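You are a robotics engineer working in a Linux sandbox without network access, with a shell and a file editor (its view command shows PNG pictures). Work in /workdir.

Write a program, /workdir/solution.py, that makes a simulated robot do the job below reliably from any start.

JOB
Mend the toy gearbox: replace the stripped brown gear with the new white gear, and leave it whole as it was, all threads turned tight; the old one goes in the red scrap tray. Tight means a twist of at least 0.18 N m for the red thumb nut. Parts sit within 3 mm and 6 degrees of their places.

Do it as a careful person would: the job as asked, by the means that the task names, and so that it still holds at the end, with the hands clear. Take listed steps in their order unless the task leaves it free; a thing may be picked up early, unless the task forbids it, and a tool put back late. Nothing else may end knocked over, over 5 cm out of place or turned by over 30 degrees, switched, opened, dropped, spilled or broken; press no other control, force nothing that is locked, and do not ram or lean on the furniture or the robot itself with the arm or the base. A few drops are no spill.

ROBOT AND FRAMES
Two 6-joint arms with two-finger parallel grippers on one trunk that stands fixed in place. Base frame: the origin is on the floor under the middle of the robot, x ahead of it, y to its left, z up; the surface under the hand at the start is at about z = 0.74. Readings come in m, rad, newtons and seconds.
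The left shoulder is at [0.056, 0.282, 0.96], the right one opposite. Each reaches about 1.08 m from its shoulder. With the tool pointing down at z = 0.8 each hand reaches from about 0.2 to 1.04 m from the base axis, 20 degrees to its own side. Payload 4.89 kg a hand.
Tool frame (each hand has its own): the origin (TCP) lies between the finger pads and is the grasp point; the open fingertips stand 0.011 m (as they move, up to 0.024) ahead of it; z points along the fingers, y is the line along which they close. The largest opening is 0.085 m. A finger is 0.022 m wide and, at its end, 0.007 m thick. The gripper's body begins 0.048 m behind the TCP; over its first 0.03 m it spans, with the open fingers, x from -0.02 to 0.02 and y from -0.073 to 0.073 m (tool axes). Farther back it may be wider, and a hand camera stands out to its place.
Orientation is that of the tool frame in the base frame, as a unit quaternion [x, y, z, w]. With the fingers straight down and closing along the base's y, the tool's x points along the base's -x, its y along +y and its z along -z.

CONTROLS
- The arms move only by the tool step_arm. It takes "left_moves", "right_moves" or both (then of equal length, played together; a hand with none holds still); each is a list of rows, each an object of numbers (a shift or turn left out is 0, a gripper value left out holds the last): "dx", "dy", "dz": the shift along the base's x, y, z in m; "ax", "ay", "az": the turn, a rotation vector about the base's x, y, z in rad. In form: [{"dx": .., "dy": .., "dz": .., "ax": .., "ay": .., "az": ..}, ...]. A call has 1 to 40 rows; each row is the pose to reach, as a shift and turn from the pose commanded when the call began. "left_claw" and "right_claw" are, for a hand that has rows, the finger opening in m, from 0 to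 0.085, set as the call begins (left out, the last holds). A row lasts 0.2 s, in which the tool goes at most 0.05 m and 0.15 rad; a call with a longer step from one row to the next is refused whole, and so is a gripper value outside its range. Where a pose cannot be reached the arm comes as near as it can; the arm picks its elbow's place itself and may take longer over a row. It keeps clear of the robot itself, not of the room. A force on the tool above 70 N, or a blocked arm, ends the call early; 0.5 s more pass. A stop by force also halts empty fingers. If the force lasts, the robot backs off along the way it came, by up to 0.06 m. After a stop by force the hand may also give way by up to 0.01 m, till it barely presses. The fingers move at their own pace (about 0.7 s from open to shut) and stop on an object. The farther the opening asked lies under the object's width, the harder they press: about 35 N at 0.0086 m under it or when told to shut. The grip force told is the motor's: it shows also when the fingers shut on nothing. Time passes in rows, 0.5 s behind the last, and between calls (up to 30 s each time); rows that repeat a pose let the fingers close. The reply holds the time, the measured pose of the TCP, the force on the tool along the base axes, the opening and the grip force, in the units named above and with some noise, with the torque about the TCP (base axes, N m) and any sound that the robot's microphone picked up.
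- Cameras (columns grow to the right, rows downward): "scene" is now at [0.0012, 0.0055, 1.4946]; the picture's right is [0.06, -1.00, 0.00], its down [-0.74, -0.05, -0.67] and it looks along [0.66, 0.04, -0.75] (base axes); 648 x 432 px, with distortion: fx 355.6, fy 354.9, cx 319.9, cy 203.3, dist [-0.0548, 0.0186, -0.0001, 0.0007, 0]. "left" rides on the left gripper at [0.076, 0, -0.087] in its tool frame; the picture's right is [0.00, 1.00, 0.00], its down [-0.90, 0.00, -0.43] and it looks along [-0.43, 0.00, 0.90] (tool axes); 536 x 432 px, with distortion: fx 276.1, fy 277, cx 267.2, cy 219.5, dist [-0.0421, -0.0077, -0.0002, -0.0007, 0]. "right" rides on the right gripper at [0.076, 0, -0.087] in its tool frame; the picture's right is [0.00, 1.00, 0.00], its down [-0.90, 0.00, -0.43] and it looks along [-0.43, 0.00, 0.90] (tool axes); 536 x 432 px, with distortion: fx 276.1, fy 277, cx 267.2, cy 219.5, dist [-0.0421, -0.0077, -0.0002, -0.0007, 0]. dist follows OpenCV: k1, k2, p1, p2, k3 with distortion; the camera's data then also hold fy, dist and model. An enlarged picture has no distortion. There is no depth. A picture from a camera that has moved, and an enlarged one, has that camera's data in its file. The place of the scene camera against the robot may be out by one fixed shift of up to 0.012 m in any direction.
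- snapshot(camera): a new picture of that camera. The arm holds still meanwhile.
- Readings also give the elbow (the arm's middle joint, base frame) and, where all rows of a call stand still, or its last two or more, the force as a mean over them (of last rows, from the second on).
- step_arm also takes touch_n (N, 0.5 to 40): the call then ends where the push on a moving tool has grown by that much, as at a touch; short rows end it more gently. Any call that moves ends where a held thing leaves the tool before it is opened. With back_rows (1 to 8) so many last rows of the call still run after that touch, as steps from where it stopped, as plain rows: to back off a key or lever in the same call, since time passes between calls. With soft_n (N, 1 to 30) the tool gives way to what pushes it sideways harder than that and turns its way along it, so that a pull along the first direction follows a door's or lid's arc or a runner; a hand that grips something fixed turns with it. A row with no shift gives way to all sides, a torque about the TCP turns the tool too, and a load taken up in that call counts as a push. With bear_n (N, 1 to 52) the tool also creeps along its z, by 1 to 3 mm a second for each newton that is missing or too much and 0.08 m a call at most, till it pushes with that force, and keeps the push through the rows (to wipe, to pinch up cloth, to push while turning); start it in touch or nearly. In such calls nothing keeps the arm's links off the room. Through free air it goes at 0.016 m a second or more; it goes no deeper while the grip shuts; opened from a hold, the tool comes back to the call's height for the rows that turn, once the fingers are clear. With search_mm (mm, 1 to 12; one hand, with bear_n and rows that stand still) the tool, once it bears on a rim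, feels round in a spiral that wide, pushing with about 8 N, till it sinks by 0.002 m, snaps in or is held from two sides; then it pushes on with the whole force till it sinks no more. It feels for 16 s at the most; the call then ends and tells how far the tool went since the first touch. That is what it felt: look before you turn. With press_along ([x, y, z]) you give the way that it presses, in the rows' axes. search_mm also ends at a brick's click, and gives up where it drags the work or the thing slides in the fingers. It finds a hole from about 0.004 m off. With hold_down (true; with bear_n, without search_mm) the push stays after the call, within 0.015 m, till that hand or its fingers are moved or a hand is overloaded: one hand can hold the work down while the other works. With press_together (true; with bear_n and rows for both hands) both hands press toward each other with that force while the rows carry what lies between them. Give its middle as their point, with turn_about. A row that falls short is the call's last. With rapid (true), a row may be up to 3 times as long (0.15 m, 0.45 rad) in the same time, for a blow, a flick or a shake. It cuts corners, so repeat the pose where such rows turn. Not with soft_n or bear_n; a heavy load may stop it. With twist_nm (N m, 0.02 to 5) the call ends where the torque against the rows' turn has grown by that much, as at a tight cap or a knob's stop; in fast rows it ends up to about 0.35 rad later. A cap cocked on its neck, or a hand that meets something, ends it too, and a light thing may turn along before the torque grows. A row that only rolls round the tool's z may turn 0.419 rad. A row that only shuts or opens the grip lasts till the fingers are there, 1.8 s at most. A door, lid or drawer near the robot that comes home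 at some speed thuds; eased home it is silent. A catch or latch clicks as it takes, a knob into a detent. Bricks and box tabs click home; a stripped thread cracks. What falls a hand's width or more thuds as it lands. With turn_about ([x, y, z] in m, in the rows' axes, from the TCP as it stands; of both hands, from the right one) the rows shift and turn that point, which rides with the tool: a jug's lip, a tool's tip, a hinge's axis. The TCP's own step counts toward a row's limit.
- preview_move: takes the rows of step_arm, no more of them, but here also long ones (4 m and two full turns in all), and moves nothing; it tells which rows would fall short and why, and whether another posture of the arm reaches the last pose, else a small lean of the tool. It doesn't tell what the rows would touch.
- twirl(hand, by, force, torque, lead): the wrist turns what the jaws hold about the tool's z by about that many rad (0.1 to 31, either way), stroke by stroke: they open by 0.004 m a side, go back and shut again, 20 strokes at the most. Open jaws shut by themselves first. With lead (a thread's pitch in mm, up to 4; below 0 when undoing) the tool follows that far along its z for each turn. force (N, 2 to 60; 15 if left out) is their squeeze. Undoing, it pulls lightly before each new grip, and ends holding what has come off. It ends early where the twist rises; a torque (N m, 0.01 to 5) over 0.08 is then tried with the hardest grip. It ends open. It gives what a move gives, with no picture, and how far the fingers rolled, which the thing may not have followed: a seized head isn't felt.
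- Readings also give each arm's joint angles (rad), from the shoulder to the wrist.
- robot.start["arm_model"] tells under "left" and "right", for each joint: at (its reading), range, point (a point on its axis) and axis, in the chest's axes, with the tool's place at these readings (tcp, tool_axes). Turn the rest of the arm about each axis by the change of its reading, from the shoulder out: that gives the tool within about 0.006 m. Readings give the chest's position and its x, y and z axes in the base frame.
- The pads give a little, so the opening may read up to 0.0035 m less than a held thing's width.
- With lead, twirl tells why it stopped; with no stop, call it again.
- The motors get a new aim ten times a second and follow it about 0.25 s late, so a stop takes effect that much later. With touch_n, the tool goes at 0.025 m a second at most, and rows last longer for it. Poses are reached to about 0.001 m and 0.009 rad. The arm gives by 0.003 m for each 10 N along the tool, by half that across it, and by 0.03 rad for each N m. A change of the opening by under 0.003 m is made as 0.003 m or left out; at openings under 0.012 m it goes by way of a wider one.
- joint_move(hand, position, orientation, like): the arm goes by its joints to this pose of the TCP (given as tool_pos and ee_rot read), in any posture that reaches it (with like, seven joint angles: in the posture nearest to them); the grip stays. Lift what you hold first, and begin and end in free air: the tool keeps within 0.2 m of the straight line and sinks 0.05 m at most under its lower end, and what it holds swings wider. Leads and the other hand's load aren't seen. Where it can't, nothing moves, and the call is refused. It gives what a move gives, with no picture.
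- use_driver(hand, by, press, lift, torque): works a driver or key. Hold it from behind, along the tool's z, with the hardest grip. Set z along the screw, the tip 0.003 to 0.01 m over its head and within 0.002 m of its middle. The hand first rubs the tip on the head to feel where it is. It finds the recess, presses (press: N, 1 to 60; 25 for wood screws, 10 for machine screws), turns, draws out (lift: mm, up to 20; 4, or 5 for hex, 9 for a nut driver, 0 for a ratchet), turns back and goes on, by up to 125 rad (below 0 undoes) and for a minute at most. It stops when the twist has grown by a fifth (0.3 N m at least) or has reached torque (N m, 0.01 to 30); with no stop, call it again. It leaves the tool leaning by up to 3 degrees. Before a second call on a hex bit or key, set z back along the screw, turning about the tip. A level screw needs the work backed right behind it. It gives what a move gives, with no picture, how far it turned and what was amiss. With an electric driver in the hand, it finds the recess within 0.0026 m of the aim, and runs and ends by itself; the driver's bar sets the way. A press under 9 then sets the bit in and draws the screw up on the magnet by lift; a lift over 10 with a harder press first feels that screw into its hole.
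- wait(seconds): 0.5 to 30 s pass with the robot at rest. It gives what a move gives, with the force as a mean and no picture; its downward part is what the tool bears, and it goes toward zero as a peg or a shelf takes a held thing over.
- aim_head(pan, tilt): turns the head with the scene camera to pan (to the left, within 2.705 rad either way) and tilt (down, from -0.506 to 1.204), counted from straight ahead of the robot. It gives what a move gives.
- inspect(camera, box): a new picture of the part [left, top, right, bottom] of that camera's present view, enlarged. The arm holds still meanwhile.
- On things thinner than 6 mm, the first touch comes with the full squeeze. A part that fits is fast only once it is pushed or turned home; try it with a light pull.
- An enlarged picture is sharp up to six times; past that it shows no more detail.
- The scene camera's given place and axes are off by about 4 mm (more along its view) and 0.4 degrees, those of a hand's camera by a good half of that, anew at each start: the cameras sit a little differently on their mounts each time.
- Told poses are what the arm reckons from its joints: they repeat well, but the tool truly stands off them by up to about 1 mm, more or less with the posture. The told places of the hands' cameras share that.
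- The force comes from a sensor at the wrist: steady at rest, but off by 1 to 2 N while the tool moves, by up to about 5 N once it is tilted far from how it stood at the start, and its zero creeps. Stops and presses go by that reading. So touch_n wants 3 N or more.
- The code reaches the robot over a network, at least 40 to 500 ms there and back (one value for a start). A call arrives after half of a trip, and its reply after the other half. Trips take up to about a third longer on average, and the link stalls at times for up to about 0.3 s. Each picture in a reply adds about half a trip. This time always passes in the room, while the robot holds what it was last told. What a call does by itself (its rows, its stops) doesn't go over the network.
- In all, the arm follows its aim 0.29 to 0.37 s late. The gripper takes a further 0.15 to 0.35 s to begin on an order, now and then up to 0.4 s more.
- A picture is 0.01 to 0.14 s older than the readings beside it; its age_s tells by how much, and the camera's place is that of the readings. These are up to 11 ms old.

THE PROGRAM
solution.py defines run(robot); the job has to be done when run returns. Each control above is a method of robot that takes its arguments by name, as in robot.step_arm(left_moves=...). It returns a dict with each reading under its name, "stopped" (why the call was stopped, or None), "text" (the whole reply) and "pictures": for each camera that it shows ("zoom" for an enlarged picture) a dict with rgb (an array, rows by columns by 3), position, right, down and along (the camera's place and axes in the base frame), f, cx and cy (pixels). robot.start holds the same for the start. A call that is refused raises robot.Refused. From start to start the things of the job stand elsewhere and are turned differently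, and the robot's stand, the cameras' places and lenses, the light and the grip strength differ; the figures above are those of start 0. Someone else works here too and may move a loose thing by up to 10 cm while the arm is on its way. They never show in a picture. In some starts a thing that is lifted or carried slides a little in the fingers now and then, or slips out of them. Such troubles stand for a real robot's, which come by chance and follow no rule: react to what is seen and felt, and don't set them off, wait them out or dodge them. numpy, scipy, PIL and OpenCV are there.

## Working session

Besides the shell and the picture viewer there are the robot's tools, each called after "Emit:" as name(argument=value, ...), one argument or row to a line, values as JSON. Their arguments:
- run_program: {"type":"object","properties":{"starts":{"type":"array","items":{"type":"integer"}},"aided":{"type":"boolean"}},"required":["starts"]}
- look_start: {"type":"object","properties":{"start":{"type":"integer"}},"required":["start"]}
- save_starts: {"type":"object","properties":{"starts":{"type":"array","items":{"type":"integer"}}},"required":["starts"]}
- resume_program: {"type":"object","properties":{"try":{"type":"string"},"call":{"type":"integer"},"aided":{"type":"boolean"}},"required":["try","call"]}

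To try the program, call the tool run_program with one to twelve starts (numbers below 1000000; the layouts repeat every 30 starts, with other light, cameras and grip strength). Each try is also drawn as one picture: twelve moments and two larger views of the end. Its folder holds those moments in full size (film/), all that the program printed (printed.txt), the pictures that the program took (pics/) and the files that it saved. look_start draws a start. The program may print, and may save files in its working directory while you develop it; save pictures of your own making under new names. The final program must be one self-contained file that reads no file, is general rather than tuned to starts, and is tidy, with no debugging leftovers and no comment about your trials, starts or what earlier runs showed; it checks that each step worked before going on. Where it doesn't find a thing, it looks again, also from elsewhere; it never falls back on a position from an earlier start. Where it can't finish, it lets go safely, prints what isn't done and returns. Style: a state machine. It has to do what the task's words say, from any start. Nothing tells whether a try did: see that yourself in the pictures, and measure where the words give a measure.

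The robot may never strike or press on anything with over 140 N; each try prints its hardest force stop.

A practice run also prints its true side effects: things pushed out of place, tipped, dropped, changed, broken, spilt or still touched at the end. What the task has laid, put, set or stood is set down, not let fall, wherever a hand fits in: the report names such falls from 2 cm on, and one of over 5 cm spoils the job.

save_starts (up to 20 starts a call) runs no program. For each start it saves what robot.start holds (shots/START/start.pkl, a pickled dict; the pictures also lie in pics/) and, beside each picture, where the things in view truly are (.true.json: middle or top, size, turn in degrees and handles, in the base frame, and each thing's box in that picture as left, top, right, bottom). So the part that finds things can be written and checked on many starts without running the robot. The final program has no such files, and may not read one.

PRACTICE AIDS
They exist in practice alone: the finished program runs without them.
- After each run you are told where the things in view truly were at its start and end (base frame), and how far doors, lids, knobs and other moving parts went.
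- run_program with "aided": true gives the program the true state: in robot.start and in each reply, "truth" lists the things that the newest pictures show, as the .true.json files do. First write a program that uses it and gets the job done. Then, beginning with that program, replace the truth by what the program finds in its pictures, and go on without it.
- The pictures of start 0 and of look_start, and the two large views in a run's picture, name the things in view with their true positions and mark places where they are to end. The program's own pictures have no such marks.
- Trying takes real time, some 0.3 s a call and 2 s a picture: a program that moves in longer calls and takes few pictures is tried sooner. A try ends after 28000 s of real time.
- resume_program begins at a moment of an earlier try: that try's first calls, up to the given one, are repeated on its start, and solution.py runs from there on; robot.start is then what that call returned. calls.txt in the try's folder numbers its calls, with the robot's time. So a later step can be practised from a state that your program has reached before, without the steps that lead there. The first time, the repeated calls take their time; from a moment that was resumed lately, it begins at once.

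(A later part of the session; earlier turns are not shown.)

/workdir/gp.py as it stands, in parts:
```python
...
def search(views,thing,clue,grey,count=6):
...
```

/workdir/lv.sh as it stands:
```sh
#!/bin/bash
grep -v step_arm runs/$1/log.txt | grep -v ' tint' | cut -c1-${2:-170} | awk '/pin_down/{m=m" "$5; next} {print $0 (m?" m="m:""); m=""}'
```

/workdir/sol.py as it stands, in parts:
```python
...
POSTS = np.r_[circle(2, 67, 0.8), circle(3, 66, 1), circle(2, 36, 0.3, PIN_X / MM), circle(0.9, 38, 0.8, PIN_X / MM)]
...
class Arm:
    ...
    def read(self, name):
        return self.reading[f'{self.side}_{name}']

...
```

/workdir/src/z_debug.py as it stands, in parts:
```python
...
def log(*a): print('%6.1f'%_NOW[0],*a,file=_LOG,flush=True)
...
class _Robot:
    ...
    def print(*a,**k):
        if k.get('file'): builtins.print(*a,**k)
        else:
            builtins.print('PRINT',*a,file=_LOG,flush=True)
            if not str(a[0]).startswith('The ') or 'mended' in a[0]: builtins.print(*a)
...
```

Emit:
run_program(
  starts=[50,51,52,53,54,55,56,57,58,59],
  aided=true,
)

```text
start 50: the program ran to its end; ended at 860 s after 281 calls; force stops 0; side effects: none; picture: runs/029_start50/film.png
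truly, at the start (base frame, m): gearbox case middle [0.672, -0.13, 0.776], turned -90.0 degrees; new white gear middle [0.577, -0.295, 0.751], turned -10.0 degrees; orange gear middle [0.672, -0.158, 0.759], turned -90.0 degrees; green gear middle [0.672, -0.191, 0.762], turned -90.0 degrees; blue gear middle [0.672, -0.13, 0.768], turned -90.0 degrees; clear bridge middle [0.672, -0.13, 0.791], turned -90.0 degrees; red thumb nut middle [0.672, -0.13, 0.803], turned -90.0 degrees; stripped brown gear middle [0.672, -0.096, 0.763], turned -90.0 degrees; scrap tray top [0.53, 0.068, 0.744], turned -90.0 degrees; red scrap tray middle [0.53, 0.068, 0.752], turned -90.0 degrees; circuit board middle [0.652, -0.495, 0.748], turned 0.0 degrees; red lamp lens middle [0.537, -0.505, 0.747], turned -90.0 degrees; green power button middle [0.537, -0.56, 0.752], turned -90.0 degrees; handset cover middle [0.777, -0.68, 0.76], turned -90.0 degrees; handset case middle [0.547, -0.68, 0.748], turned -90.0 degrees; handset leaflet middle [0.941, -0.68, 0.873], turned -90.0 degrees
truly, at the end (base frame, m): gearbox case middle [0.672, -0.13, 0.776], turned -90.0 degrees; new white gear middle [0.672, -0.096, 0.763], turned -9.0 degrees; orange gear middle [0.673, -0.158, 0.759], turned -89.0 degrees; green gear middle [0.673, -0.191, 0.762], turned -88.0 degrees; blue gear middle [0.672, -0.13, 0.768], turned -89.0 degrees; clear bridge middle [0.672, -0.13, 0.791], turned -90.0 degrees; red thumb nut middle [0.672, -0.13, 0.803], turned 72.0 degrees; stripped brown gear middle [0.53, 0.069, 0.755], turned -89.0 degrees; scrap tray top [0.53, 0.068, 0.744], turned -90.0 degrees; red scrap tray middle [0.53, 0.068, 0.752], turned -90.0 degrees; gearbox leaflet middle [0.965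, -0.156, 0.873], turned -79.0 degrees; circuit board middle [0.652, -0.495, 0.748], turned 0.0 degrees
Trying again: the clear bridge does not go onto its post.
The gearbox is mended.
VERDICT ok t=860 []

start 51: the program ran to its end; ended at 690 s after 193 calls; force stops 0; side effects: none; picture: runs/029_start51/film.png
truly, at the start (base frame, m): gearbox case middle [0.722, -0.13, 0.776], turned -90.0 degrees; new white gear middle [0.635, -0.258, 0.751], turned 124.0 degrees; orange gear middle [0.722, -0.158, 0.759], turned -90.0 degrees; green gear middle [0.722, -0.191, 0.762], turned -90.0 degrees; blue gear middle [0.722, -0.13, 0.768], turned -90.0 degrees; clear bridge middle [0.722, -0.13, 0.791], turned -90.0 degrees; red thumb nut middle [0.722, -0.13, 0.803], turned -90.0 degrees; stripped brown gear middle [0.722, -0.096, 0.763], turned -90.0 degrees; scrap tray top [0.59, 0.055, 0.744], turned -104.0 degrees; red lamp lens middle [0.587, -0.505, 0.747], turned -90.0 degrees; green power button middle [0.587, -0.56, 0.752], turned -90.0 degrees; red scrap tray middle [0.59, 0.055, 0.752], turned -104.0 degrees; circuit board middle [0.702, -0.495, 0.748], turned 0.0 degrees; handset case middle [0.597, -0.68, 0.748], turned -90.0 degrees
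truly, at the end (base frame, m): gearbox case middle [0.722, -0.129, 0.776], turned -90.0 degrees; new white gear middle [0.722, -0.096, 0.763], turned 123.0 degrees; orange gear middle [0.723, -0.158, 0.759], turned -90.0 degrees; green gear middle [0.723, -0.191, 0.762], turned -90.0 degrees; blue gear middle [0.722, -0.13, 0.768], turned -89.0 degrees; clear bridge middle [0.722, -0.129, 0.791], turned -90.0 degrees; red thumb nut middle [0.722, -0.129, 0.803], turned 71.0 degrees; stripped brown gear middle [0.59, 0.055, 0.755], turned -90.0 degrees; scrap tray top [0.59, 0.055, 0.744], turned -104.0 degrees; red scrap tray middle [0.59, 0.055, 0.752], turned -104.0 degrees; gearbox leaflet middle [1.013, -0.113, 0.873], turned -109.0 degrees; circuit board middle [0.702, -0.495, 0.748], turned 0.0 degrees
The gearbox is mended.
VERDICT ok t=690 []

start 52: the program ran to its end; ended at 700 s after 192 calls; force stops 0; side effects: none; picture: runs/029_start52/film.png
truly, at the start (base frame, m): gearbox case middle [0.722, -0.03, 0.776], turned -90.0 degrees; new white gear middle [0.602, -0.06, 0.751], turned 54.0 degrees; orange gear middle [0.722, -0.059, 0.759], turned -90.0 degrees; green gear middle [0.722, -0.092, 0.762], turned -90.0 degrees; blue gear middle [0.722, -0.03, 0.768], turned -90.0 degrees; clear bridge middle [0.722, -0.03, 0.791], turned -90.0 degrees; red thumb nut middle [0.722, -0.03, 0.803], turned -90.0 degrees; stripped brown gear middle [0.722, 0.003, 0.763], turned -90.0 degrees; scrap tray top [0.602, 0.061, 0.744], turned -88.0 degrees; red lamp lens middle [0.587, -0.405, 0.747], turned -90.0 degrees; green power button middle [0.587, -0.46, 0.752], turned -90.0 degrees; circuit board middle [0.702, -0.395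, 0.748], turned 0.0 degrees; red scrap tray middle [0.602, 0.061, 0.752], turned -88.0 degrees
truly, at the end (base frame, m): gearbox case middle [0.722, -0.03, 0.776], turned -90.0 degrees; new white gear middle [0.722, 0.003, 0.763], turned 54.0 degrees; orange gear middle [0.722, -0.059, 0.759], turned -90.0 degrees; green gear middle [0.722, -0.092, 0.762], turned -90.0 degrees; blue gear middle [0.722, -0.03, 0.768], turned -90.0 degrees; clear bridge middle [0.722, -0.031, 0.791], turned -90.0 degrees; red thumb nut middle [0.722, -0.03, 0.803], turned 74.0 degrees; stripped brown gear middle [0.601, 0.063, 0.755], turned -89.0 degrees; scrap tray top [0.602, 0.061, 0.744], turned -88.0 degrees; red scrap tray middle [0.602, 0.061, 0.752], turned -88.0 degrees; gearbox leaflet middle [0.948, -0.126, 0.873], turned -93.0 degrees; circuit board middle [0.702, -0.395, 0.748], turned 0.0 degrees
The gearbox is mended.
VERDICT ok t=700 []

start 53: the program ran to its end; ended at 704 s after 192 calls; force stops 0; side effects: none; picture: runs/029_start53/film.png
truly, at the start (base frame, m): gearbox case middle [0.772, -0.08, 0.776], turned -90.0 degrees; new white gear middle [0.86, -0.134, 0.751], turned -173.0 degrees; orange gear middle [0.772, -0.108, 0.759], turned -90.0 degrees; green gear middle [0.772, -0.141, 0.762], turned -90.0 degrees; blue gear middle [0.772, -0.08, 0.768], turned -90.0 degrees; clear bridge middle [0.772, -0.08, 0.791], turned -90.0 degrees; red thumb nut middle [0.772, -0.08, 0.803], turned -90.0 degrees; stripped brown gear middle [0.772, -0.046, 0.763], turned -90.0 degrees; scrap tray top [0.641, 0.061, 0.744], turned -106.0 degrees; red lamp lens middle [0.637, -0.455, 0.747], turned -90.0 degrees; green power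 button middle [0.637, -0.51, 0.752], turned -90.0 degrees; circuit board middle [0.752, -0.445, 0.748], turned 0.0 degrees; red scrap tray middle [0.641, 0.061, 0.752], turned -106.0 degrees; handset case middle [0.647, -0.63, 0.748], turned -90.0 degrees; handset cover middle [0.877, -0.63, 0.76], turned -90.0 degrees
truly, at the end (base frame, m): gearbox case middle [0.772, -0.079, 0.776], turned -90.0 degrees; new white gear middle [0.772, -0.046, 0.763], turned 98.0 degrees; orange gear middle [0.773, -0.108, 0.759], turned -89.0 degrees; green gear middle [0.773, -0.141, 0.762], turned -90.0 degrees; blue gear middle [0.772, -0.08, 0.768], turned -89.0 degrees; clear bridge middle [0.772, -0.079, 0.791], turned -90.0 degrees; red thumb nut middle [0.772, -0.079, 0.803], turned 73.0 degrees; stripped brown gear middle [0.641, 0.061, 0.755], turned -90.0 degrees; scrap tray top [0.641, 0.061, 0.744], turned -106.0 degrees; red scrap tray middle [0.641, 0.061, 0.752], turned -106.0 degrees; gearbox leaflet middle [1.016, -0.078, 0.873], turned -89.0 degrees; circuit board middle [0.752, -0.445, 0.748], turned 0.0 degrees
The gearbox is mended.
VERDICT ok t=704 []

start 54: the program ran to its end; ended at 785 s after 220 calls; force stops 0; side effects: none; picture: runs/029_start54/film.png
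truly, at the start (base frame, m): gearbox case middle [0.772, -0.03, 0.776], turned -90.0 degrees; new white gear middle [0.874, -0.133, 0.751], turned -53.0 degrees; orange gear middle [0.772, -0.059, 0.759], turned -90.0 degrees; green gear middle [0.772, -0.092, 0.762], turned -90.0 degrees; blue gear middle [0.772, -0.03, 0.768], turned -90.0 degrees; clear bridge middle [0.772, -0.03, 0.791], turned -90.0 degrees; red thumb nut middle [0.772, -0.03, 0.803], turned -90.0 degrees; stripped brown gear middle [0.772, 0.003, 0.763], turned -90.0 degrees; scrap tray top [0.623, 0.1, 0.744], turned -87.0 degrees; red scrap tray middle [0.623, 0.1, 0.752], turned -87.0 degrees; red lamp lens middle [0.637, -0.405, 0.747], turned -90.0 degrees; green power button middle [0.637, -0.46, 0.752], turned -90.0 degrees; circuit board middle [0.752, -0.395, 0.748], turned 0.0 degrees
truly, at the end (base frame, m): gearbox case middle [0.772, -0.03, 0.776], turned -90.0 degrees; new white gear middle [0.772, 0.004, 0.763], turned -143.0 degrees; orange gear middle [0.772, -0.058, 0.759], turned -90.0 degrees; green gear middle [0.772, -0.091, 0.762], turned -90.0 degrees; blue gear middle [0.773, -0.029, 0.768], turned -90.0 degrees; clear bridge middle [0.772, -0.03, 0.791], turned -90.0 degrees; red thumb nut middle [0.772, -0.03, 0.803], turned 142.0 degrees; stripped brown gear middle [0.623, 0.101, 0.755], turned -91.0 degrees; scrap tray top [0.623, 0.1, 0.744], turned -87.0 degrees; red scrap tray middle [0.623, 0.1, 0.752], turned -87.0 degrees; gearbox leaflet middle [1.078, -0.012, 0.873], turned -87.0 degrees; circuit board middle [0.752, -0.395, 0.748], turned 0.0 degrees
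Trying again: stopped in row 40 (right hand): the held thing left the tool; the commanded pose is now the measured one.
Trying again: stopped in row 15 (right hand): the held thing left the tool; the commanded pose is now the measured one.
The gearbox is mended.
VERDICT ok t=785 ['clear bridge flipped']

start 55: the program ran to its end; ended at 712 s after 210 calls; force stops 0; side effects: none; picture: runs/029_start55/film.png
truly, at the start (base frame, m): gearbox case middle [0.772, -0.13, 0.776], turned -90.0 degrees; new white gear middle [0.881, 0.007, 0.751], turned 46.0 degrees; orange gear middle [0.772, -0.158, 0.759], turned -90.0 degrees; green gear middle [0.772, -0.191, 0.762], turned -90.0 degrees; blue gear middle [0.772, -0.13, 0.768], turned -90.0 degrees; clear bridge middle [0.772, -0.13, 0.791], turned -90.0 degrees; red thumb nut middle [0.772, -0.13, 0.803], turned -90.0 degrees; stripped brown gear middle [0.772, -0.096, 0.763], turned -90.0 degrees; scrap tray top [0.641, -0.194, 0.744], turned -2.0 degrees; red lamp lens middle [0.637, -0.505, 0.747], turned -90.0 degrees; red scrap tray middle [0.641, -0.194, 0.752], turned -2.0 degrees; green power button middle [0.637, -0.56, 0.752], turned -90.0 degrees; circuit board middle [0.752, -0.495, 0.748], turned 0.0 degrees; handset case middle [0.647, -0.68, 0.748], turned -90.0 degrees
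truly, at the end (base frame, m): gearbox case middle [0.772, -0.13, 0.776], turned -90.0 degrees; new white gear middle [0.772, -0.097, 0.763], turned -65.0 degrees; orange gear middle [0.772, -0.159, 0.759], turned -89.0 degrees; green gear middle [0.773, -0.192, 0.762], turned -89.0 degrees; blue gear middle [0.772, -0.13, 0.768], turned -88.0 degrees; clear bridge middle [0.772, -0.13, 0.791], turned -90.0 degrees; red thumb nut middle [0.772, -0.13, 0.803], turned 56.0 degrees; stripped brown gear middle [0.641, -0.192, 0.755], turned -89.0 degrees; scrap tray top [0.641, -0.194, 0.744], turned -2.0 degrees; red scrap tray middle [0.641, -0.194, 0.752], turned -2.0 degrees; gearbox leaflet middle [1.06, -0.111, 0.873], turned -100.0 degrees; circuit board middle [0.752, -0.495, 0.748], turned 0.0 degrees
Trying again: the new white gear is not mounted yet.
The gearbox is mended.
VERDICT ok t=712 []

start 56: the program ran to its end; ended at 677 s after 192 calls; force stops 0; side effects: none; picture: runs/029_start56/film.png
truly, at the start (base frame, m): gearbox case middle [0.722, -0.03, 0.776], turned -90.0 degrees; new white gear middle [0.704, -0.264, 0.751], turned 142.0 degrees; orange gear middle [0.722, -0.059, 0.759], turned -90.0 degrees; green gear middle [0.722, -0.092, 0.762], turned -90.0 degrees; blue gear middle [0.722, -0.03, 0.768], turned -90.0 degrees; clear bridge middle [0.722, -0.03, 0.791], turned -90.0 degrees; red thumb nut middle [0.722, -0.03, 0.803], turned -90.0 degrees; stripped brown gear middle [0.722, 0.003, 0.763], turned -90.0 degrees; scrap tray top [0.587, -0.04, 0.744], turned -90.0 degrees; red lamp lens middle [0.587, -0.405, 0.747], turned -90.0 degrees; green power button middle [0.587, -0.46, 0.752], turned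 -90.0 degrees; red scrap tray middle [0.587, -0.04, 0.752], turned -90.0 degrees; circuit board middle [0.702, -0.395, 0.748], turned 0.0 degrees
truly, at the end (base frame, m): gearbox case middle [0.722, -0.03, 0.776], turned -90.0 degrees; new white gear middle [0.722, 0.003, 0.763], turned 142.0 degrees; orange gear middle [0.722, -0.059, 0.759], turned -90.0 degrees; green gear middle [0.722, -0.092, 0.762], turned -89.0 degrees; blue gear middle [0.722, -0.03, 0.768], turned -91.0 degrees; clear bridge middle [0.722, -0.03, 0.791], turned -90.0 degrees; red thumb nut middle [0.722, -0.03, 0.803], turned 73.0 degrees; stripped brown gear middle [0.588, -0.039, 0.755], turned -74.0 degrees; scrap tray top [0.587, -0.04, 0.744], turned -90.0 degrees; red scrap tray middle [0.587, -0.04, 0.752], turned -90.0 degrees; gearbox leaflet middle [0.944, -0.042, 0.873], turned -88.0 degrees; circuit board middle [0.702, -0.395, 0.748], turned 0.0 degrees
The gearbox is mended.
VERDICT ok t=677 []

start 57: the program ran to its end; ended at 779 s after 192 calls; force stops 0; side effects: none; picture: runs/029_start57/film.png
truly, at the start (base frame, m): gearbox case middle [0.672, -0.18, 0.776], turned -90.0 degrees; new white gear middle [0.65, -0.008, 0.751], turned -24.0 degrees; orange gear middle [0.672, -0.209, 0.759], turned -90.0 degrees; green gear middle [0.672, -0.242, 0.762], turned -90.0 degrees; blue gear middle [0.672, -0.18, 0.768], turned -90.0 degrees; clear bridge middle [0.672, -0.18, 0.791], turned -90.0 degrees; red thumb nut middle [0.672, -0.18, 0.803], turned -90.0 degrees; stripped brown gear middle [0.672, -0.147, 0.763], turned -90.0 degrees; scrap tray top [0.546, 0.009, 0.744], turned -102.0 degrees; red scrap tray middle [0.546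, 0.009, 0.752], turned -102.0 degrees; circuit board middle [0.652, -0.545, 0.748], turned 0.0 degrees; red lamp lens middle [0.537, -0.555, 0.747], turned -90.0 degrees; green power button middle [0.537, -0.61, 0.752], turned -90.0 degrees; gearbox leaflet middle [0.907, -0.259, 0.873], turned -99.0 degrees
truly, at the end (base frame, m): gearbox case middle [0.672, -0.18, 0.776], turned -90.0 degrees; new white gear middle [0.672, -0.147, 0.763], turned -23.0 degrees; orange gear middle [0.672, -0.209, 0.759], turned -89.0 degrees; green gear middle [0.672, -0.242, 0.762], turned -90.0 degrees; blue gear middle [0.672, -0.18, 0.768], turned -89.0 degrees; clear bridge middle [0.672, -0.18, 0.791], turned -90.0 degrees; red thumb nut middle [0.672, -0.18, 0.803], turned 72.0 degrees; stripped brown gear middle [0.546, 0.01, 0.755], turned -90.0 degrees; scrap tray top [0.546, 0.009, 0.744], turned -102.0 degrees; red scrap tray middle [0.546, 0.009, 0.752], turned -102.0 degrees; gearbox leaflet middle [0.907, -0.259, 0.873], turned -99.0 degrees; circuit board middle [0.652, -0.545, 0.748], turned 0.0 degrees
The gearbox is mended.
VERDICT ok t=778 []

start 58: the program ran to its end; ended at 707 s after 196 calls; force stops 0; side effects: none; picture: runs/029_start58/film.png
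truly, at the start (base frame, m): gearbox case middle [0.672, -0.03, 0.776], turned -90.0 degrees; new white gear middle [0.515, -0.013, 0.751], turned 72.0 degrees; orange gear middle [0.672, -0.059, 0.759], turned -90.0 degrees; green gear middle [0.672, -0.092, 0.762], turned -90.0 degrees; blue gear middle [0.672, -0.03, 0.768], turned -90.0 degrees; clear bridge middle [0.672, -0.03, 0.791], turned -90.0 degrees; red thumb nut middle [0.672, -0.03, 0.803], turned -90.0 degrees; stripped brown gear middle [0.672, 0.003, 0.763], turned -90.0 degrees; scrap tray top [0.553, 0.141, 0.744], turned -99.0 degrees; red scrap tray middle [0.553, 0.141, 0.752], turned -99.0 degrees; red lamp lens middle [0.537, -0.405, 0.747], turned -90.0 degrees; circuit board middle [0.652, -0.395, 0.748], turned 0.0 degrees; green power button middle [0.537, -0.46, 0.752], turned -90.0 degrees; handset case middle [0.547, -0.58, 0.748], turned -90.0 degrees
truly, at the end (base frame, m): gearbox case middle [0.672, -0.03, 0.776], turned -90.0 degrees; new white gear middle [0.672, 0.003, 0.763], turned 71.0 degrees; orange gear middle [0.672, -0.059, 0.759], turned -89.0 degrees; green gear middle [0.672, -0.092, 0.762], turned -89.0 degrees; blue gear middle [0.672, -0.031, 0.768], turned -90.0 degrees; clear bridge middle [0.672, -0.03, 0.791], turned -90.0 degrees; red thumb nut middle [0.672, -0.03, 0.803], turned 75.0 degrees; stripped brown gear middle [0.554, 0.142, 0.755], turned -90.0 degrees; scrap tray top [0.553, 0.141, 0.744], turned -99.0 degrees; red scrap tray middle [0.553, 0.141, 0.752], turned -99.0 degrees; gearbox leaflet middle [0.891, -0.103, 0.873], turned -73.0 degrees; circuit board middle [0.652, -0.395, 0.748], turned 0.0 degrees
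The gearbox is mended.
VERDICT ok t=706 []

start 59: the program ran to its end; ended at 776 s after 201 calls; force stops 0; side effects: none; picture: runs/029_start59/film.png
truly, at the start (base frame, m): gearbox case middle [0.822, -0.18, 0.776], turned -90.0 degrees; new white gear middle [0.728, -0.304, 0.751], turned -88.0 degrees; orange gear middle [0.822, -0.208, 0.759], turned -90.0 degrees; green gear middle [0.822, -0.241, 0.762], turned -90.0 degrees; blue gear middle [0.822, -0.18, 0.768], turned -90.0 degrees; clear bridge middle [0.822, -0.18, 0.791], turned -90.0 degrees; red thumb nut middle [0.822, -0.18, 0.803], turned -90.0 degrees; stripped brown gear middle [0.822, -0.146, 0.763], turned -90.0 degrees; scrap tray top [0.702, -0.08, 0.744], turned -121.0 degrees; red lamp lens middle [0.687, -0.555, 0.747], turned -90.0 degrees; green power button middle [0.687, -0.61, 0.752], turned -90.0 degrees; circuit board middle [0.802, -0.545, 0.748], turned 0.0 degrees; red scrap tray middle [0.702, -0.08, 0.752], turned -121.0 degrees; handset case middle [0.697, -0.73, 0.748], turned -90.0 degrees
truly, at the end (base frame, m): gearbox case middle [0.822, -0.18, 0.776], turned -90.0 degrees; new white gear middle [0.822, -0.146, 0.763], turned -88.0 degrees; orange gear middle [0.823, -0.208, 0.759], turned -90.0 degrees; green gear middle [0.823, -0.241, 0.762], turned -90.0 degrees; blue gear middle [0.823, -0.179, 0.768], turned -90.0 degrees; clear bridge middle [0.822, -0.18, 0.791], turned -90.0 degrees; red thumb nut middle [0.822, -0.18, 0.803], turned 68.0 degrees; stripped brown gear middle [0.703, -0.079, 0.755], turned -91.0 degrees; scrap tray top [0.702, -0.08, 0.744], turned -121.0 degrees; red scrap tray middle [0.702, -0.08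, 0.752], turned -121.0 degrees; gearbox leaflet middle [1.13, -0.15, 0.873], turned -81.0 degrees; circuit board middle [0.802, -0.545, 0.748], turned 0.0 degrees
The gearbox is mended.
VERDICT ok t=775 []
```

```bash
cd /workdir && for s in 50 51 52 53 54 55 56 57 58 59; do echo == $s; ./lv.sh 029_start$s 200 | grep -E 'STUDY|recover|INJECT|NORECOG' | head -16; awk '/STATE/{if(st=="mount")printf "%s:%d ",p,n; st=$3;p=$5;n=0} /HAND/{n++} END{print ""}' runs/029_start$s/log.txt; done; awk '/STATE prepare clear/{c++} c==2' runs/029_start50/log.txt | grep -vE "touch_n': (6|7|8)|pin_down" | cut -c1-150 | head -60
```

```text
== 50
 550.5 STATE recover clear bridge the clear bridge does not go onto its post
 571.8   NORECOG clear bridge truth ([0.501, -0.184, 0.745], 0, -90.0) m= 0.34
 593.4   STUDY clear bridge clue [-172.  -56.] err [ 0.03 -0.26 -0.02] tilt 3.3/0 yaw 90.2/-90.0 at [0.501, -0.184, 0.745] m= 0.72
white:1 gear:1 bridge:11 bridge:1 thumb:1 
== 51
white:1 gear:1 bridge:1 thumb:1 
== 52
white:1 gear:1 bridge:1 thumb:1 
== 53
white:1 gear:1 bridge:1 thumb:1 
== 54
 272.2 STATE recover red thumb nut stopped in row 40 (right hand): the held thing left the tool; the commanded pose is now the measured one
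 290.2 STATE recover clear bridge stopped in row 15 (right hand): the held thing left the tool; the commanded pose is now the measured one
 293.3   NORECOG clear bridge truth ([0.681, -0.079, 0.745], 180, -97.0) m= 0.06
 314.6   STUDY clear bridge clue [-92. -50.] err [-0.17  0.3  -0.24] tilt 1.3/180 yaw 82.4/-97.0 at [0.681, -0.079, 0.745] m= 0.72
 509.4   NORECOG red thumb nut truth ([0.713, -0.022, 0.747], 0, 73.0) m= 0.11
 530.1   STUDY red thumb nut clue [-60.    7.2] err [0.58 0.1  0.82] tilt 0.3/0 yaw -98.3/73.0 at [0.713, -0.022, 0.747] m= 0.61
white:1 gear:1 bridge:1 thumb:1 
== 55
 398.9 STATE recover new white gear the new white gear is not mounted yet
white:1 gear:1 bridge:1 thumb:1 
== 56
white:1 gear:1 bridge:1 thumb:1 
== 57
white:1 gear:1 bridge:1 thumb:1 
== 58
white:1 gear:1 bridge:1 thumb:1 
== 59
white:1 gear:2 bridge:1 thumb:1 
 450.3 STATE prepare clear bridge 
 452.3       step_arm 4 {'right_claw': 0.06} [ 672.6 -187.9  845.5] F [0.7, -0.2, 0.2] w 59.9  
 452.3   POSTS err [ 0.3  -0.88  0.3 ] tilt 0.0/0 yaw -90.0/-90.0 at [0.672, -0.13, 0.776]
 452.3 STATE seek clear bridge 
 455.2       step_arm 8 {'right_claw': 0.038} [ 508.5 -129.2  862.9] F [-0.6, -0.8, 0.6] w 38.1  
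 455.2   RECOG clear bridge err [0.08 0.11 0.3 ] tilt 0.0/0 yaw -89.7/-90.0 at [0.509, -0.129, 0.745]
 455.2 STATE pick_up clear bridge 
 455.2   PLAN clear bridge at [-163.21    1.99    0.  ] lean [0. 0.] yaw -90 w 22/38 held [ 0.    0.   25.56] [-0.  0. -1.] intr 0.0 low 2.0
 457.4       step_arm 3 {'right_claw': 0.038} [ 508.8 -129.4  795.1] F [0.6, -0.3, 1.0] w 37.7  
 460.4       step_arm 11 {'touch_n': 5} [ 509.3 -128.7  766.1] F [-0.4, 0.2, 0.0] w 37.7  
 461.9       step_arm 1 {'right_claw': 0.0} [ 509.1 -128.7  766.1] F [-0.3, -0.5, 0.8] w 21.8  
 464.4       step_arm 8 {} [ 508.9 -128.4  793.8] F [0.5, -0.7, -0.6] w 21.8  
 464.4 STATE carry clear bridge 
 464.4   HAND clear bridge [-11.17  -0.06  26.14] err [-0.17 55.67 -0.36] tilt 2.3/0 yaw -89.5/-90.0 at [0.509, -0.195, 0.773]
 464.4 STATE mount clear bridge 
 469.9       step_arm 21 {} [ 673.1 -120.8  845.3] F [-0.8, -0.4, 0.3] w 21.8  
 469.9   HAND clear bridge [-15.32  -0.22  28.17] err [-0.21 51.02  0.54] tilt 0.2/2 yaw -90.2/-90.0 at [0.673, -0.186, 0.821]
 471.6       step_arm 2 {} [ 672.7 -117.2  840.9] F [0.2, -0.5, 1.1] w 21.8  
 473.4       step_arm 11 {'touch_n': 5} [ 672.3 -116.7  834. ] F [0.3, -0.4, 1.5] w 21.8 stopped in row 6 (right hand): the force on the tool changed 
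 478.9       step_arm 8 {'touch_n': 10} [ 672.5 -116.5  834. ] F [0.7, -0.6, 1.0] w 21.8 stopped in row 4 (right hand): the force on the tool changed 
 480.4       step_arm 3 {} [ 672.5 -116.9  845.2] F [-0.2, -0.8, 0.0] w 21.8  
 480.4   HAND clear bridge [-17.74  -0.28  29.25] err [ 0.14 48.68 -0.82] tilt 0.2/2 yaw -89.9/-90.0 at [0.672, -0.182, 0.821]
 482.1       step_arm 2 {} [ 672.9 -112.3  842.9] F [-0.4, -1.4, 0.1] w 21.8  
 483.9       step_arm 11 {'touch_n': 5} [ 672.4 -113.1  834.3] F [-0.1, -1.3, 1.6] w 21.8 stopped in row 6 (right hand): the force on the tool changed
 489.4       step_arm 8 {'touch_n': 10} [ 672.7 -113.   834.2] F [-0.4, -0.7, 1.8] w 21.8 stopped in row 4 (right hand): the force on the tool changed
 491.1       step_arm 4 {} [ 672.5 -113.1  846.7] F [0.0, -0.6, -0.5] w 21.8  
 491.1   HAND clear bridge [-19.22  -0.23  26.74] err [ 0.31 46.53  1.24] tilt 2.1/2 yaw -90.2/-90.0 at [0.672, -0.178, 0.823]
 492.8       step_arm 2 {} [ 672.3 -113.6  838.7] F [-0.1, -0.2, -0.1] w 21.8  
 494.4       step_arm 11 {'touch_n': 5} [ 672.9 -112.9  833.1] F [0.6, -0.1, 1.2] w 21.8 stopped in row 5 (right hand): the force on the tool changed 
 499.9       step_arm 9 {'touch_n': 10} [ 673.3 -112.7  833. ] F [0.0, 0.4, 1.7] w 21.8 stopped in row 4 (right hand): the force on the tool changed 
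 501.3       step_arm 3 {} [ 673.  -112.7  843.6] F [-0.3, -0.3, 0.2] w 21.8  
 501.3   HAND clear bridge [-17.11  -0.21  25.61] err [-0.21 49.14  0.04] tilt 0.4/0 yaw -90.2/-90.0 at [0.673, -0.179, 0.823]
 503.1       step_arm 2 {} [ 673.7 -113.9  837.7] F [-0.3, -0.7, -0.4] w 21.8  
 504.6       step_arm 11 {'touch_n': 5} [ 674.1 -113.8  833.1] F [-0.3, -0.3, 1.0] w 21.8 stopped in row 4 (right hand): the force on the tool changed
 506.0       step_arm 3 {} [ 673.6 -114.   842.6] F [0.3, 0.2, 0.3] w 21.8  
 506.0   HAND clear bridge [-16.82  -0.26  25.47] err [ 0.17 49.25  1.09] tilt 0.2/0 yaw -90.1/-90.0 at [0.673, -0.18, 0.821]
 507.8       step_arm 2 {} [ 671.4 -113.7  838.8] F [0.1, -0.7, -0.2] w 21.8  
 509.3       step_arm 11 {'touch_n': 5} [ 671.7 -113.4  833.3] F [0.1, -1.1, 0.8] w 21.8 stopped in row 4 (right hand): the force on the tool changed 
 510.8       step_arm 3 {} [ 671.3 -114.   842.3] F [0.2, -0.7, -0.5] w 21.8  
 510.8   HAND clear bridge [-16.76  -0.16  25.53] err [ 0.11 49.31  0.73] tilt 0.2/0 yaw -89.8/-90.0 at [0.671, -0.18, 0.821]
 512.5       step_arm 2 {} [ 674.2 -113.3  838. ] F [0.3, -0.3, 0.6] w 21.8  
 514.0       step_arm 11 {'touch_n': 5} [ 673.8 -111.8  833.2] F [0.6, -0.7, 0.8] w 21.8 stopped in row 4 (right hand): the force on the tool changed 
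 515.5       step_arm 3 {} [ 673.7 -111.9  842.6] F [0.5, -0.8, -0.7] w 21.8  
 515.5   HAND clear bridge [-18.03  -0.23  26.06] err [-0.55 48.19  0.44] tilt 0.3/0 yaw -89.9/-90.0 at [0.674, -0.178, 0.821]
 517.2       step_arm 2 {} [ 674.4 -114.7  838.7] F [0.1, -0.2, -0.1] w 21.8  
 518.8       step_arm 11 {'touch_n': 5} [ 673.7 -114.2  833.1] F [0.3, -0.5, 1.3] w 21.8 stopped in row 5 (right hand): the force on the tool changed 
 524.3       step_arm 9 {'touch_n': 10} [ 674.1 -114.2  833.1] F [0.3, -0.1, 1.6] w 21.8 stopped in row 4 (right hand): the force on the tool changed 
 525.8       step_arm 3 {} [ 674.  -114.1  843.1] F [-0.3, -1.0, 0.3] w 21.8  
 525.8   HAND clear bridge [-16.52  -0.18  25.37] err [-0.21 49.39  0.73] tilt 0.3/0 yaw -89.9/-90.0 at [0.674, -0.18, 0.822]
 527.5       step_arm 2 {} [ 670.6 -115.9  837.5] F [-1.0, -0.1, -0.1] w 21.8  
 529.0       step_arm 11 {'touch_n': 5} [ 671.5 -116.1  833.4] F [0.0, -0.3, 1.5] w 21.8 stopped in row 4 (right hand): the force on the tool changed 
 530.5       step_arm 3 {} [ 671.4 -116.   842.4] F [-0.2, -0.1, -0.4] w 21.8  
 530.5   HAND clear bridge [-15.99  -0.1   25.12] err [ 0.33 50.19  1.14] tilt 0.4/0 yaw -89.9/-90.0 at [0.671, -0.182, 0.821]
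 532.2       step_arm 2 {} [ 670.9 -114.   837. ] F [-0.8, -0.6, 0.1] w 21.8  
 533.7       step_arm 11 {'touch_n': 5} [ 670.7 -113.8  833. ] F [-0.5, -0.4, 1.5] w 21.8 stopped in row 4 (right hand): the force on the tool changed
 535.2       step_arm 3 {} [ 671.1 -113.4  842.8] F [-0.8, 0.1, -0.2] w 21.8  
 535.2   HAND clear bridge [-16.95  -0.17  25.57] err [ 0.91 48.63  0.26] tilt 0.2/0 yaw -90.3/-90.0 at [0.67, -0.179, 0.822]
 537.1       step_arm 2 {} [ 672.4 -110.6  837.4] F [0.6, -0.5, 0.2] w 21.8  
 538.6       step_arm 11 {'touch_n': 5} [ 672.3 -111.5  833.4] F [-0.5, 0.0, 1.2] w 21.8 stopped in row 4 (right hand): the force on the tool changed 
 540.1       step_arm 3 {} [ 671.9 -111.6  842.5] F [0.3, -0.6, 0.4] w 21.8  
```

```bash
cd /workdir && grep -B8 -A8 'STATE recover' runs/029_start54/log.txt | grep -v pin_down | cut -c1-190; for d in runs/026* runs/028* runs/029*; do echo -n "$(basename $d) "; grep 'HAND red' $d/log.txt | tail -1 | grep -o 'yaw [^ ]*' | tr '\n' ' '; grep 'RECOG red thumb' $d/log.txt | tail -1 | grep -o 'yaw [^ ]*'; done
```

```text
 258.8       step_arm 1 {} [772.6 -29.6 829.8] F [-0.4, -0.1, -0.2] w 26.0  
 262.6       step_arm 4 {} [772.6 -29.9 841.9] F [0.4, -0.1, 0.0] w 26.0  
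 262.6 STATE carry red thumb nut 
 262.6   HAND red thumb nut [-0.48 -0.06 24.76] err [-0.23  0.73  0.15] tilt 0.6/0 yaw 89.4/-92.0 at [0.773, -0.03, 0.824]
 262.6 STATE put_aside red thumb nut 
 262.6   SPOT red thumb nut [-106.38   -2.92    0.  ]
 272.2       step_arm 40 {} [665.6 -31.7 821.2] F [-0.1, 0.7, 0.8] w 0.0 stopped in row 40 (right hand): the held thing left the tool 
 272.2 STATE recover red thumb nut stopped in row 40 (right hand): the held thing left the tool; the commanded pose is now the measured one
PRINT Trying again: stopped in row 40 (right hand): the held thing left the tool; the commanded pose is now the measured one.
 274.0       step_arm 5 {} [665.7 -31.7 851.4] F [0.6, 0.0, 0.0] w 0.0  
 274.0 STATE prepare red thumb nut 
 274.0 STATE seek red thumb nut 
 275.7       step_arm 1 {'right_claw': 0.041999999999999996} [665.6 -32.5 861.7] F [-0.1, 0.0, 0.3] w 42.4  
 275.7   RECOG red thumb nut err [ 0.17 -0.12 -0.  ] tilt 0.0/0 yaw -89.6/76.0 at [0.67, -0.022, 0.747]
PRINT The red thumb nut is laid aside.
--
 284.0       step_arm 1 {'right_claw': 0.0} [773.2 -29.8 811.5] F [0.0, 0.0, 0.8] w 22.0  
 286.3       step_arm 7 {} [772.8 -29.8 836.6] F [0.7, -0.1, -0.4] w 22.0  
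 286.3 STATE carry clear bridge 
 286.3   HAND clear bridge [ 0.8  -0.22 25.19] err [-0.38  0.82  0.4 ] tilt 0.0/0 yaw -90.3/-90.0 at [0.773, -0.03, 0.816]
 286.3 STATE put_aside clear bridge 
 286.3   SPOT clear bridge [-156.38  -58.92    0.  ]
 290.2       step_arm 21 {} [622.2 -87.3 861.7] F [0.7, -0.1, 0.2] w 0.0 stopped in row 15 (right hand): the held thing left the tool 
 290.2 STATE recover clear bridge stopped in row 15 (right hand): the held thing left the tool; the commanded pose is now the measured one
PRINT Trying again: stopped in row 15 (right hand): the held thing left the tool; the commanded pose is now the measured one.
 292.1       step_arm 5 {} [622.  -87.7 892.1] F [-0.2, 0.1, -0.1] w 0.0  
 292.1 STATE prepare clear bridge 
 292.1 STATE seek clear bridge 
 293.3       step_arm 2 {'right_claw': 0.038} [622.3 -85.7 861.8] F [0.1, 0.4, 0.8] w 38.0  
 293.3   NORECOG clear bridge truth ([0.681, -0.079, 0.745], 180, -97.0)
 298.0       step_arm 17 {'right_claw': 0.085} [ 692.1  -30.9 1000.1] F [-0.1, -0.4, 0.3] w 85.2  
026_start30 yaw -90.4/73.0 yaw -90.1/59.0
026_start31 yaw -91.0/87.0 yaw -90.5/73.0
026_start32 yaw -91.1/86.0 yaw -90.7/65.0
026_start33 yaw -90.1/90.0 yaw -90.1/75.0
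026_start34 yaw -89.8/107.0 yaw -89.9/91.0
026_start35 yaw -89.8/90.0 yaw -89.8/79.0
026_start36 yaw -89.8/93.0 yaw -90.1/79.0
026_start37 yaw -89.6/89.0 yaw -89.8/70.0
026_start38 yaw -90.2/89.0 yaw -89.9/77.0
026_start39 yaw -90.2/80.0 yaw -90.0/63.0
028_start40 yaw -89.3/110.0 yaw -89.9/87.0
028_start41 yaw -90.4/89.0 yaw -90.2/70.0
028_start42 yaw -90.2/91.0 yaw -90.2/73.0
028_start43 yaw -89.6/92.0 yaw -90.0/72.0
028_start44 yaw -89.6/88.0 yaw -89.6/73.0
028_start45 yaw -89.2/88.0 yaw -89.4/71.0
028_start46 yaw -90.3/89.0 yaw -90.1/69.0
028_start47 yaw -89.8/90.0 yaw -89.9/71.0
028_start48 yaw -90.1/89.0 yaw -90.0/73.0
028_start49 yaw -90.2/91.0 yaw -90.2/71.0
029_start50 yaw -89.8/92.0 yaw -89.9/72.0
029_start51 yaw -90.2/90.0 yaw -90.1/71.0
029_start52 yaw -90.0/92.0 yaw -89.8/74.0
029_start53 yaw -89.9/92.0 yaw -90.1/73.0
029_start54 yaw -14.4/160.0 yaw -90.0/142.0
029_start55 yaw -90.7/75.0 yaw -90.1/56.0
029_start56 yaw -90.5/88.0 yaw -90.1/73.0
029_start57 yaw -89.9/90.0 yaw -90.1/72.0
029_start58 yaw -90.0/90.0 yaw -90.3/75.0
029_start59 yaw -90.3/88.0 yaw -90.0/68.0
```

```bash
cd /workdir && cat > st.py <<'E'
import re,glob,sys,collections,numpy as np
D=collections.defaultdict(list)
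for d in sorted(sum([glob.glob('runs/%s_*'%p) for p in sys.argv[1:]],[])):
    m=None
    try: L=open(d+'/log.txt').read().split('\n')
    except: continue
    for l in L:
        x=re.search(r'pin_down v(\d+) match (-?[\d.]+)',l)
        if x: m=float(x[2]);v=x[1];continue
        x=re.search(r'(HAND|NORECOG|RECOG|NOSTUDY|STUDY|POSTS|SURVEY) (red thumb nut|clear bridge|blue gear|stripped brown gear|new white gear|red scrap tray)?',l)
        if x and m is not None:
            e=re.search(r'err \[([^\]]*)\]',l); e=np.linalg.norm([float(t) for t in e[1].split()]) if e else -1
            D[(x[1],x[2],'bad' if e>3.5 else '')].append((m,d[5:]+':v'+v,round(e,1)))
for k in sorted(D,key=str):
    a=sorted(D[k]); print(k,len(a),'lo',a[:3],'p10 %.2f med %.2f'%(a[len(a)//10][0],a[len(a)//2][0]),'hi',a[-3:] if k[0][:2]=='NO' or k[2] else '')
E
python3 st.py 023 024 025 026 028 029
```

```text
('HAND', 'blue gear', '') 140 lo [(0.36, '029_start59:v34', np.float64(0.8)), (0.37, '023_start3:v16', np.float64(0.9)), (0.37, '026_start37:v16', np.float64(0.8))] p10 0.38 med 0.41 hi 
('HAND', 'blue gear', 'bad') 3 lo [(0.39, '029_start54:v42', np.float64(66.7)), (0.4, '029_start54:v23', np.float64(59.5)), (0.41, '029_start54:v41', np.float64(113.2))] p10 0.39 med 0.40 hi [(0.39, '029_start54:v42', np.float64(66.7)), (0.4, '029_start54:v23', np.float64(59.5)), (0.41, '029_start54:v41', np.float64(113.2))]
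('HAND', 'clear bridge', '') 145 lo [(0.62, '025_start1:v51', np.float64(1.4)), (0.62, '028_start48:v39', np.float64(1.3)), (0.64, '023_start3:v39', np.float64(0.9))] p10 0.71 med 0.82 hi 
('HAND', 'clear bridge', 'bad') 12 lo [(0.34, '029_start50:v39', np.float64(55.7)), (0.52, '029_start50:v40', np.float64(51.0)), (0.53, '029_start50:v45', np.float64(49.3))] p10 0.52 med 0.55 hi [(0.55, '029_start50:v50', np.float64(48.3)), (0.57, '029_start50:v41', np.float64(48.7)), (0.57, '029_start50:v42', np.float64(46.5))]
('HAND', 'new white gear', '') 91 lo [(0.22, '026_start35:v31', np.float64(1.7)), (0.22, '028_start44:v34', np.float64(1.4)), (0.23, '025_start15:v32', np.float64(1.4))] p10 0.24 med 0.26 hi 
('HAND', 'new white gear', 'bad') 2 lo [(0.25, '029_start54:v36', np.float64(28.4)), (0.28, '029_start54:v37', np.float64(177.8))] p10 0.25 med 0.28 hi [(0.25, '029_start54:v36', np.float64(28.4)), (0.28, '029_start54:v37', np.float64(177.8))]
('HAND', 'red thumb nut', '') 141 lo [(0.76, '028_start48:v10', np.float64(1.6)), (0.76, '029_start59:v10', np.float64(1.0)), (0.81, '023_start3:v10', np.float64(0.4))] p10 0.84 med 0.88 hi 
('HAND', 'stripped brown gear', '') 45 lo [(0.22, '028_start48:v22', np.float64(0.6)), (0.23, '023_start13:v22', np.float64(0.6)), (0.23, '023_start3:v22', np.float64(0.6))] p10 0.23 med 0.25 hi 
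('HAND', 'stripped brown gear', 'bad') 1 lo [(0.24, '029_start54:v29', np.float64(59.2))] p10 0.24 med 0.24 hi [(0.24, '029_start54:v29', np.float64(59.2))]
('NORECOG', 'blue gear', '') 3 lo [(0.06, '025_start19:v35', -1), (0.08, '028_start42:v35', -1), (0.12, '023_start11:v41', -1)] p10 0.06 med 0.08 hi [(0.06, '025_start19:v35', -1), (0.08, '028_start42:v35', -1), (0.12, '023_start11:v41', -1)]
('NORECOG', 'clear bridge', '') 8 lo [(0.06, '029_start54:v14', -1), (0.1, '023_start7:v49', -1), (0.15, '023_start14:v58', -1)] p10 0.06 med 0.18 hi [(0.25, '025_start17:v46', -1), (0.34, '029_start50:v52', -1), (0.4, '026_start35:v41', -1)]
('NORECOG', 'new white gear', '') 10 lo [(0.02, '026_start32:v30', -1), (0.03, '023_start7:v31', -1), (0.05, '028_start44:v30', -1)] p10 0.03 med 0.11 hi [(0.14, '023_start14:v33', -1), (0.15, '028_start44:v29', -1), (0.18, '028_start44:v28', -1)]
('NORECOG', 'red thumb nut', '') 6 lo [(0.07, '025_start16:v60', -1), (0.11, '029_start54:v50', -1), (0.14, '025_start15:v56', -1)] p10 0.07 med 0.15 hi [(0.15, '025_start19:v69', -1), (0.25, '023_start14:v71', -1), (0.28, '025_start17:v64', -1)]
('NORECOG', 'stripped brown gear', '') 1 lo [(0.26, '028_start40:v21', -1)] p10 0.26 med 0.26 hi [(0.26, '028_start40:v21', -1)]
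('NOSTUDY', 'new white gear', '') 1 lo [(0.07, '025_start16:v33', -1)] p10 0.07 med 0.07 hi [(0.07, '025_start16:v33', -1)]
('NOSTUDY', 'red thumb nut', '') 26 lo [(0.0, '025_start16:v125', -1), (0.0, '025_start16:v138', -1), (0.0, '025_start16:v99', -1)] p10 0.00 med 0.12 hi [(0.15, '025_start16:v122', -1), (0.16, '025_start16:v96', -1), (0.17, '025_start16:v90', -1)]
('POSTS', None, '') 239 lo [(0.6, '028_start48:v42', np.float64(0.6)), (0.61, '023_start13:v41', np.float64(0.6)), (0.63, '028_start49:v32', np.float64(0.7))] p10 0.73 med 0.81 hi 
('RECOG', 'blue gear', '') 196 lo [(0.34, '026_start37:v15', np.float64(1.0)), (0.34, '026_start37:v36', np.float64(0.9)), (0.34, '028_start48:v15', np.float64(0.7))] p10 0.39 med 0.52 hi 
('RECOG', 'blue gear', 'bad') 2 lo [(0.53, '029_start54:v40', np.float64(112.4)), (0.54, '029_start54:v24', np.float64(112.6))] p10 0.53 med 0.54 hi [(0.53, '029_start54:v40', np.float64(112.4)), (0.54, '029_start54:v24', np.float64(112.6))]
('RECOG', 'clear bridge', '') 199 lo [(0.61, '023_start7:v54', np.float64(0.8)), (0.66, '024_start3:v38', np.float64(0.5)), (0.67, '028_start48:v14', np.float64(0.5))] p10 0.75 med 0.86 hi 
('RECOG', 'new white gear', '') 153 lo [(0.28, '026_start32:v38', np.float64(0.8)), (0.3, '029_start56:v31', np.float64(1.1)), (0.31, '026_start37:v31', np.float64(0.8))] p10 0.35 med 0.42 hi 
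('RECOG', 'new white gear', 'bad') 1 lo [(0.36, '029_start54:v38', np.float64(171.6))] p10 0.36 med 0.36 hi [(0.36, '029_start54:v38', np.float64(171.6))]
('RECOG', 'red scrap tray', '') 184 lo [(0.48, '028_start49:v23', np.float64(0.8)), (0.49, '029_start55:v23', np.float64(1.5)), (0.5, '025_start19:v23', np.float64(1.7))] p10 0.70 med 0.90 hi 
('RECOG', 'red scrap tray', 'bad') 1 lo [(0.57, '026_start35:v24', np.float64(4.5))] p10 0.57 med 0.57 hi [(0.57, '026_start35:v24', np.float64(4.5))]
('RECOG', 'red thumb nut', '') 191 lo [(0.85, '026_start37:v46', np.float64(0.5)), (0.85, '029_start59:v47', np.float64(1.3)), (0.86, '023_start7:v62', np.float64(0.7))] p10 0.88 med 0.93 hi 
('RECOG', 'stripped brown gear', '') 138 lo [(0.25, '028_start40:v26', np.float64(0.7)), (0.28, '028_start48:v21', np.float64(0.5)), (0.28, '029_start54:v28', np.float64(0.5))] p10 0.30 med 0.38 hi 
('RECOG', 'stripped brown gear', 'bad') 1 lo [(0.37, '029_start54:v31', np.float64(178.5))] p10 0.37 med 0.37 hi [(0.37, '029_start54:v31', np.float64(178.5))]
('STUDY', 'blue gear', '') 16 lo [(0.3, '025_start19:v45', np.float64(1.3)), (0.31, '025_start6:v19', np.float64(1.0)), (0.32, '028_start42:v39', np.float64(1.3))] p10 0.31 med 0.37 hi 
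('STUDY', 'clear bridge', '') 8 lo [(0.62, '023_start7:v53', np.float64(1.0)), (0.72, '029_start50:v56', np.float64(0.3)), (0.72, '029_start54:v18', np.float64(0.4))] p10 0.62 med 0.75 hi 
('STUDY', 'new white gear', '') 11 lo [(0.24, '025_start18:v33', np.float64(0.5)), (0.26, '023_start13:v34', np.float64(1.4)), (0.29, '025_start17:v33', np.float64(1.1))] p10 0.26 med 0.34 hi 
('STUDY', 'red thumb nut', '') 17 lo [(0.3, '024_start3:v77', np.float64(0.6)), (0.33, '024_start11:v56', np.float64(1.6)), (0.33, '024_start3:v50', np.float64(0.9))] p10 0.33 med 0.49 hi 
('STUDY', 'stripped brown gear', '') 3 lo [(0.2, '028_start40:v25', np.float64(0.9)), (0.27, '025_start0:v26', np.float64(1.1)), (0.38, '025_start1:v26', np.float64(0.3))] p10 0.20 med 0.27 hi 
('SURVEY', None, '') 26 lo [(0.72, '025_start18:v0', np.float64(1.1)), (0.74, '029_start58:v0', np.float64(2.5)), (0.76, '023_start11:v0', np.float64(1.3))] p10 0.76 med 0.80 hi 
('SURVEY', None, 'bad') 20 lo [(0.67, '023_start7:v0', np.float64(7.2)), (0.74, '028_start41:v0', np.float64(3.7)), (0.78, '025_start16:v0', np.float64(5.5))] p10 0.78 med 0.81 hi [(0.82, '025_start6:v0', np.float64(4.5)), (0.82, '026_start31:v0', np.float64(3.6)), (0.82, '028_start49:v0', np.float64(4.7))]
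```

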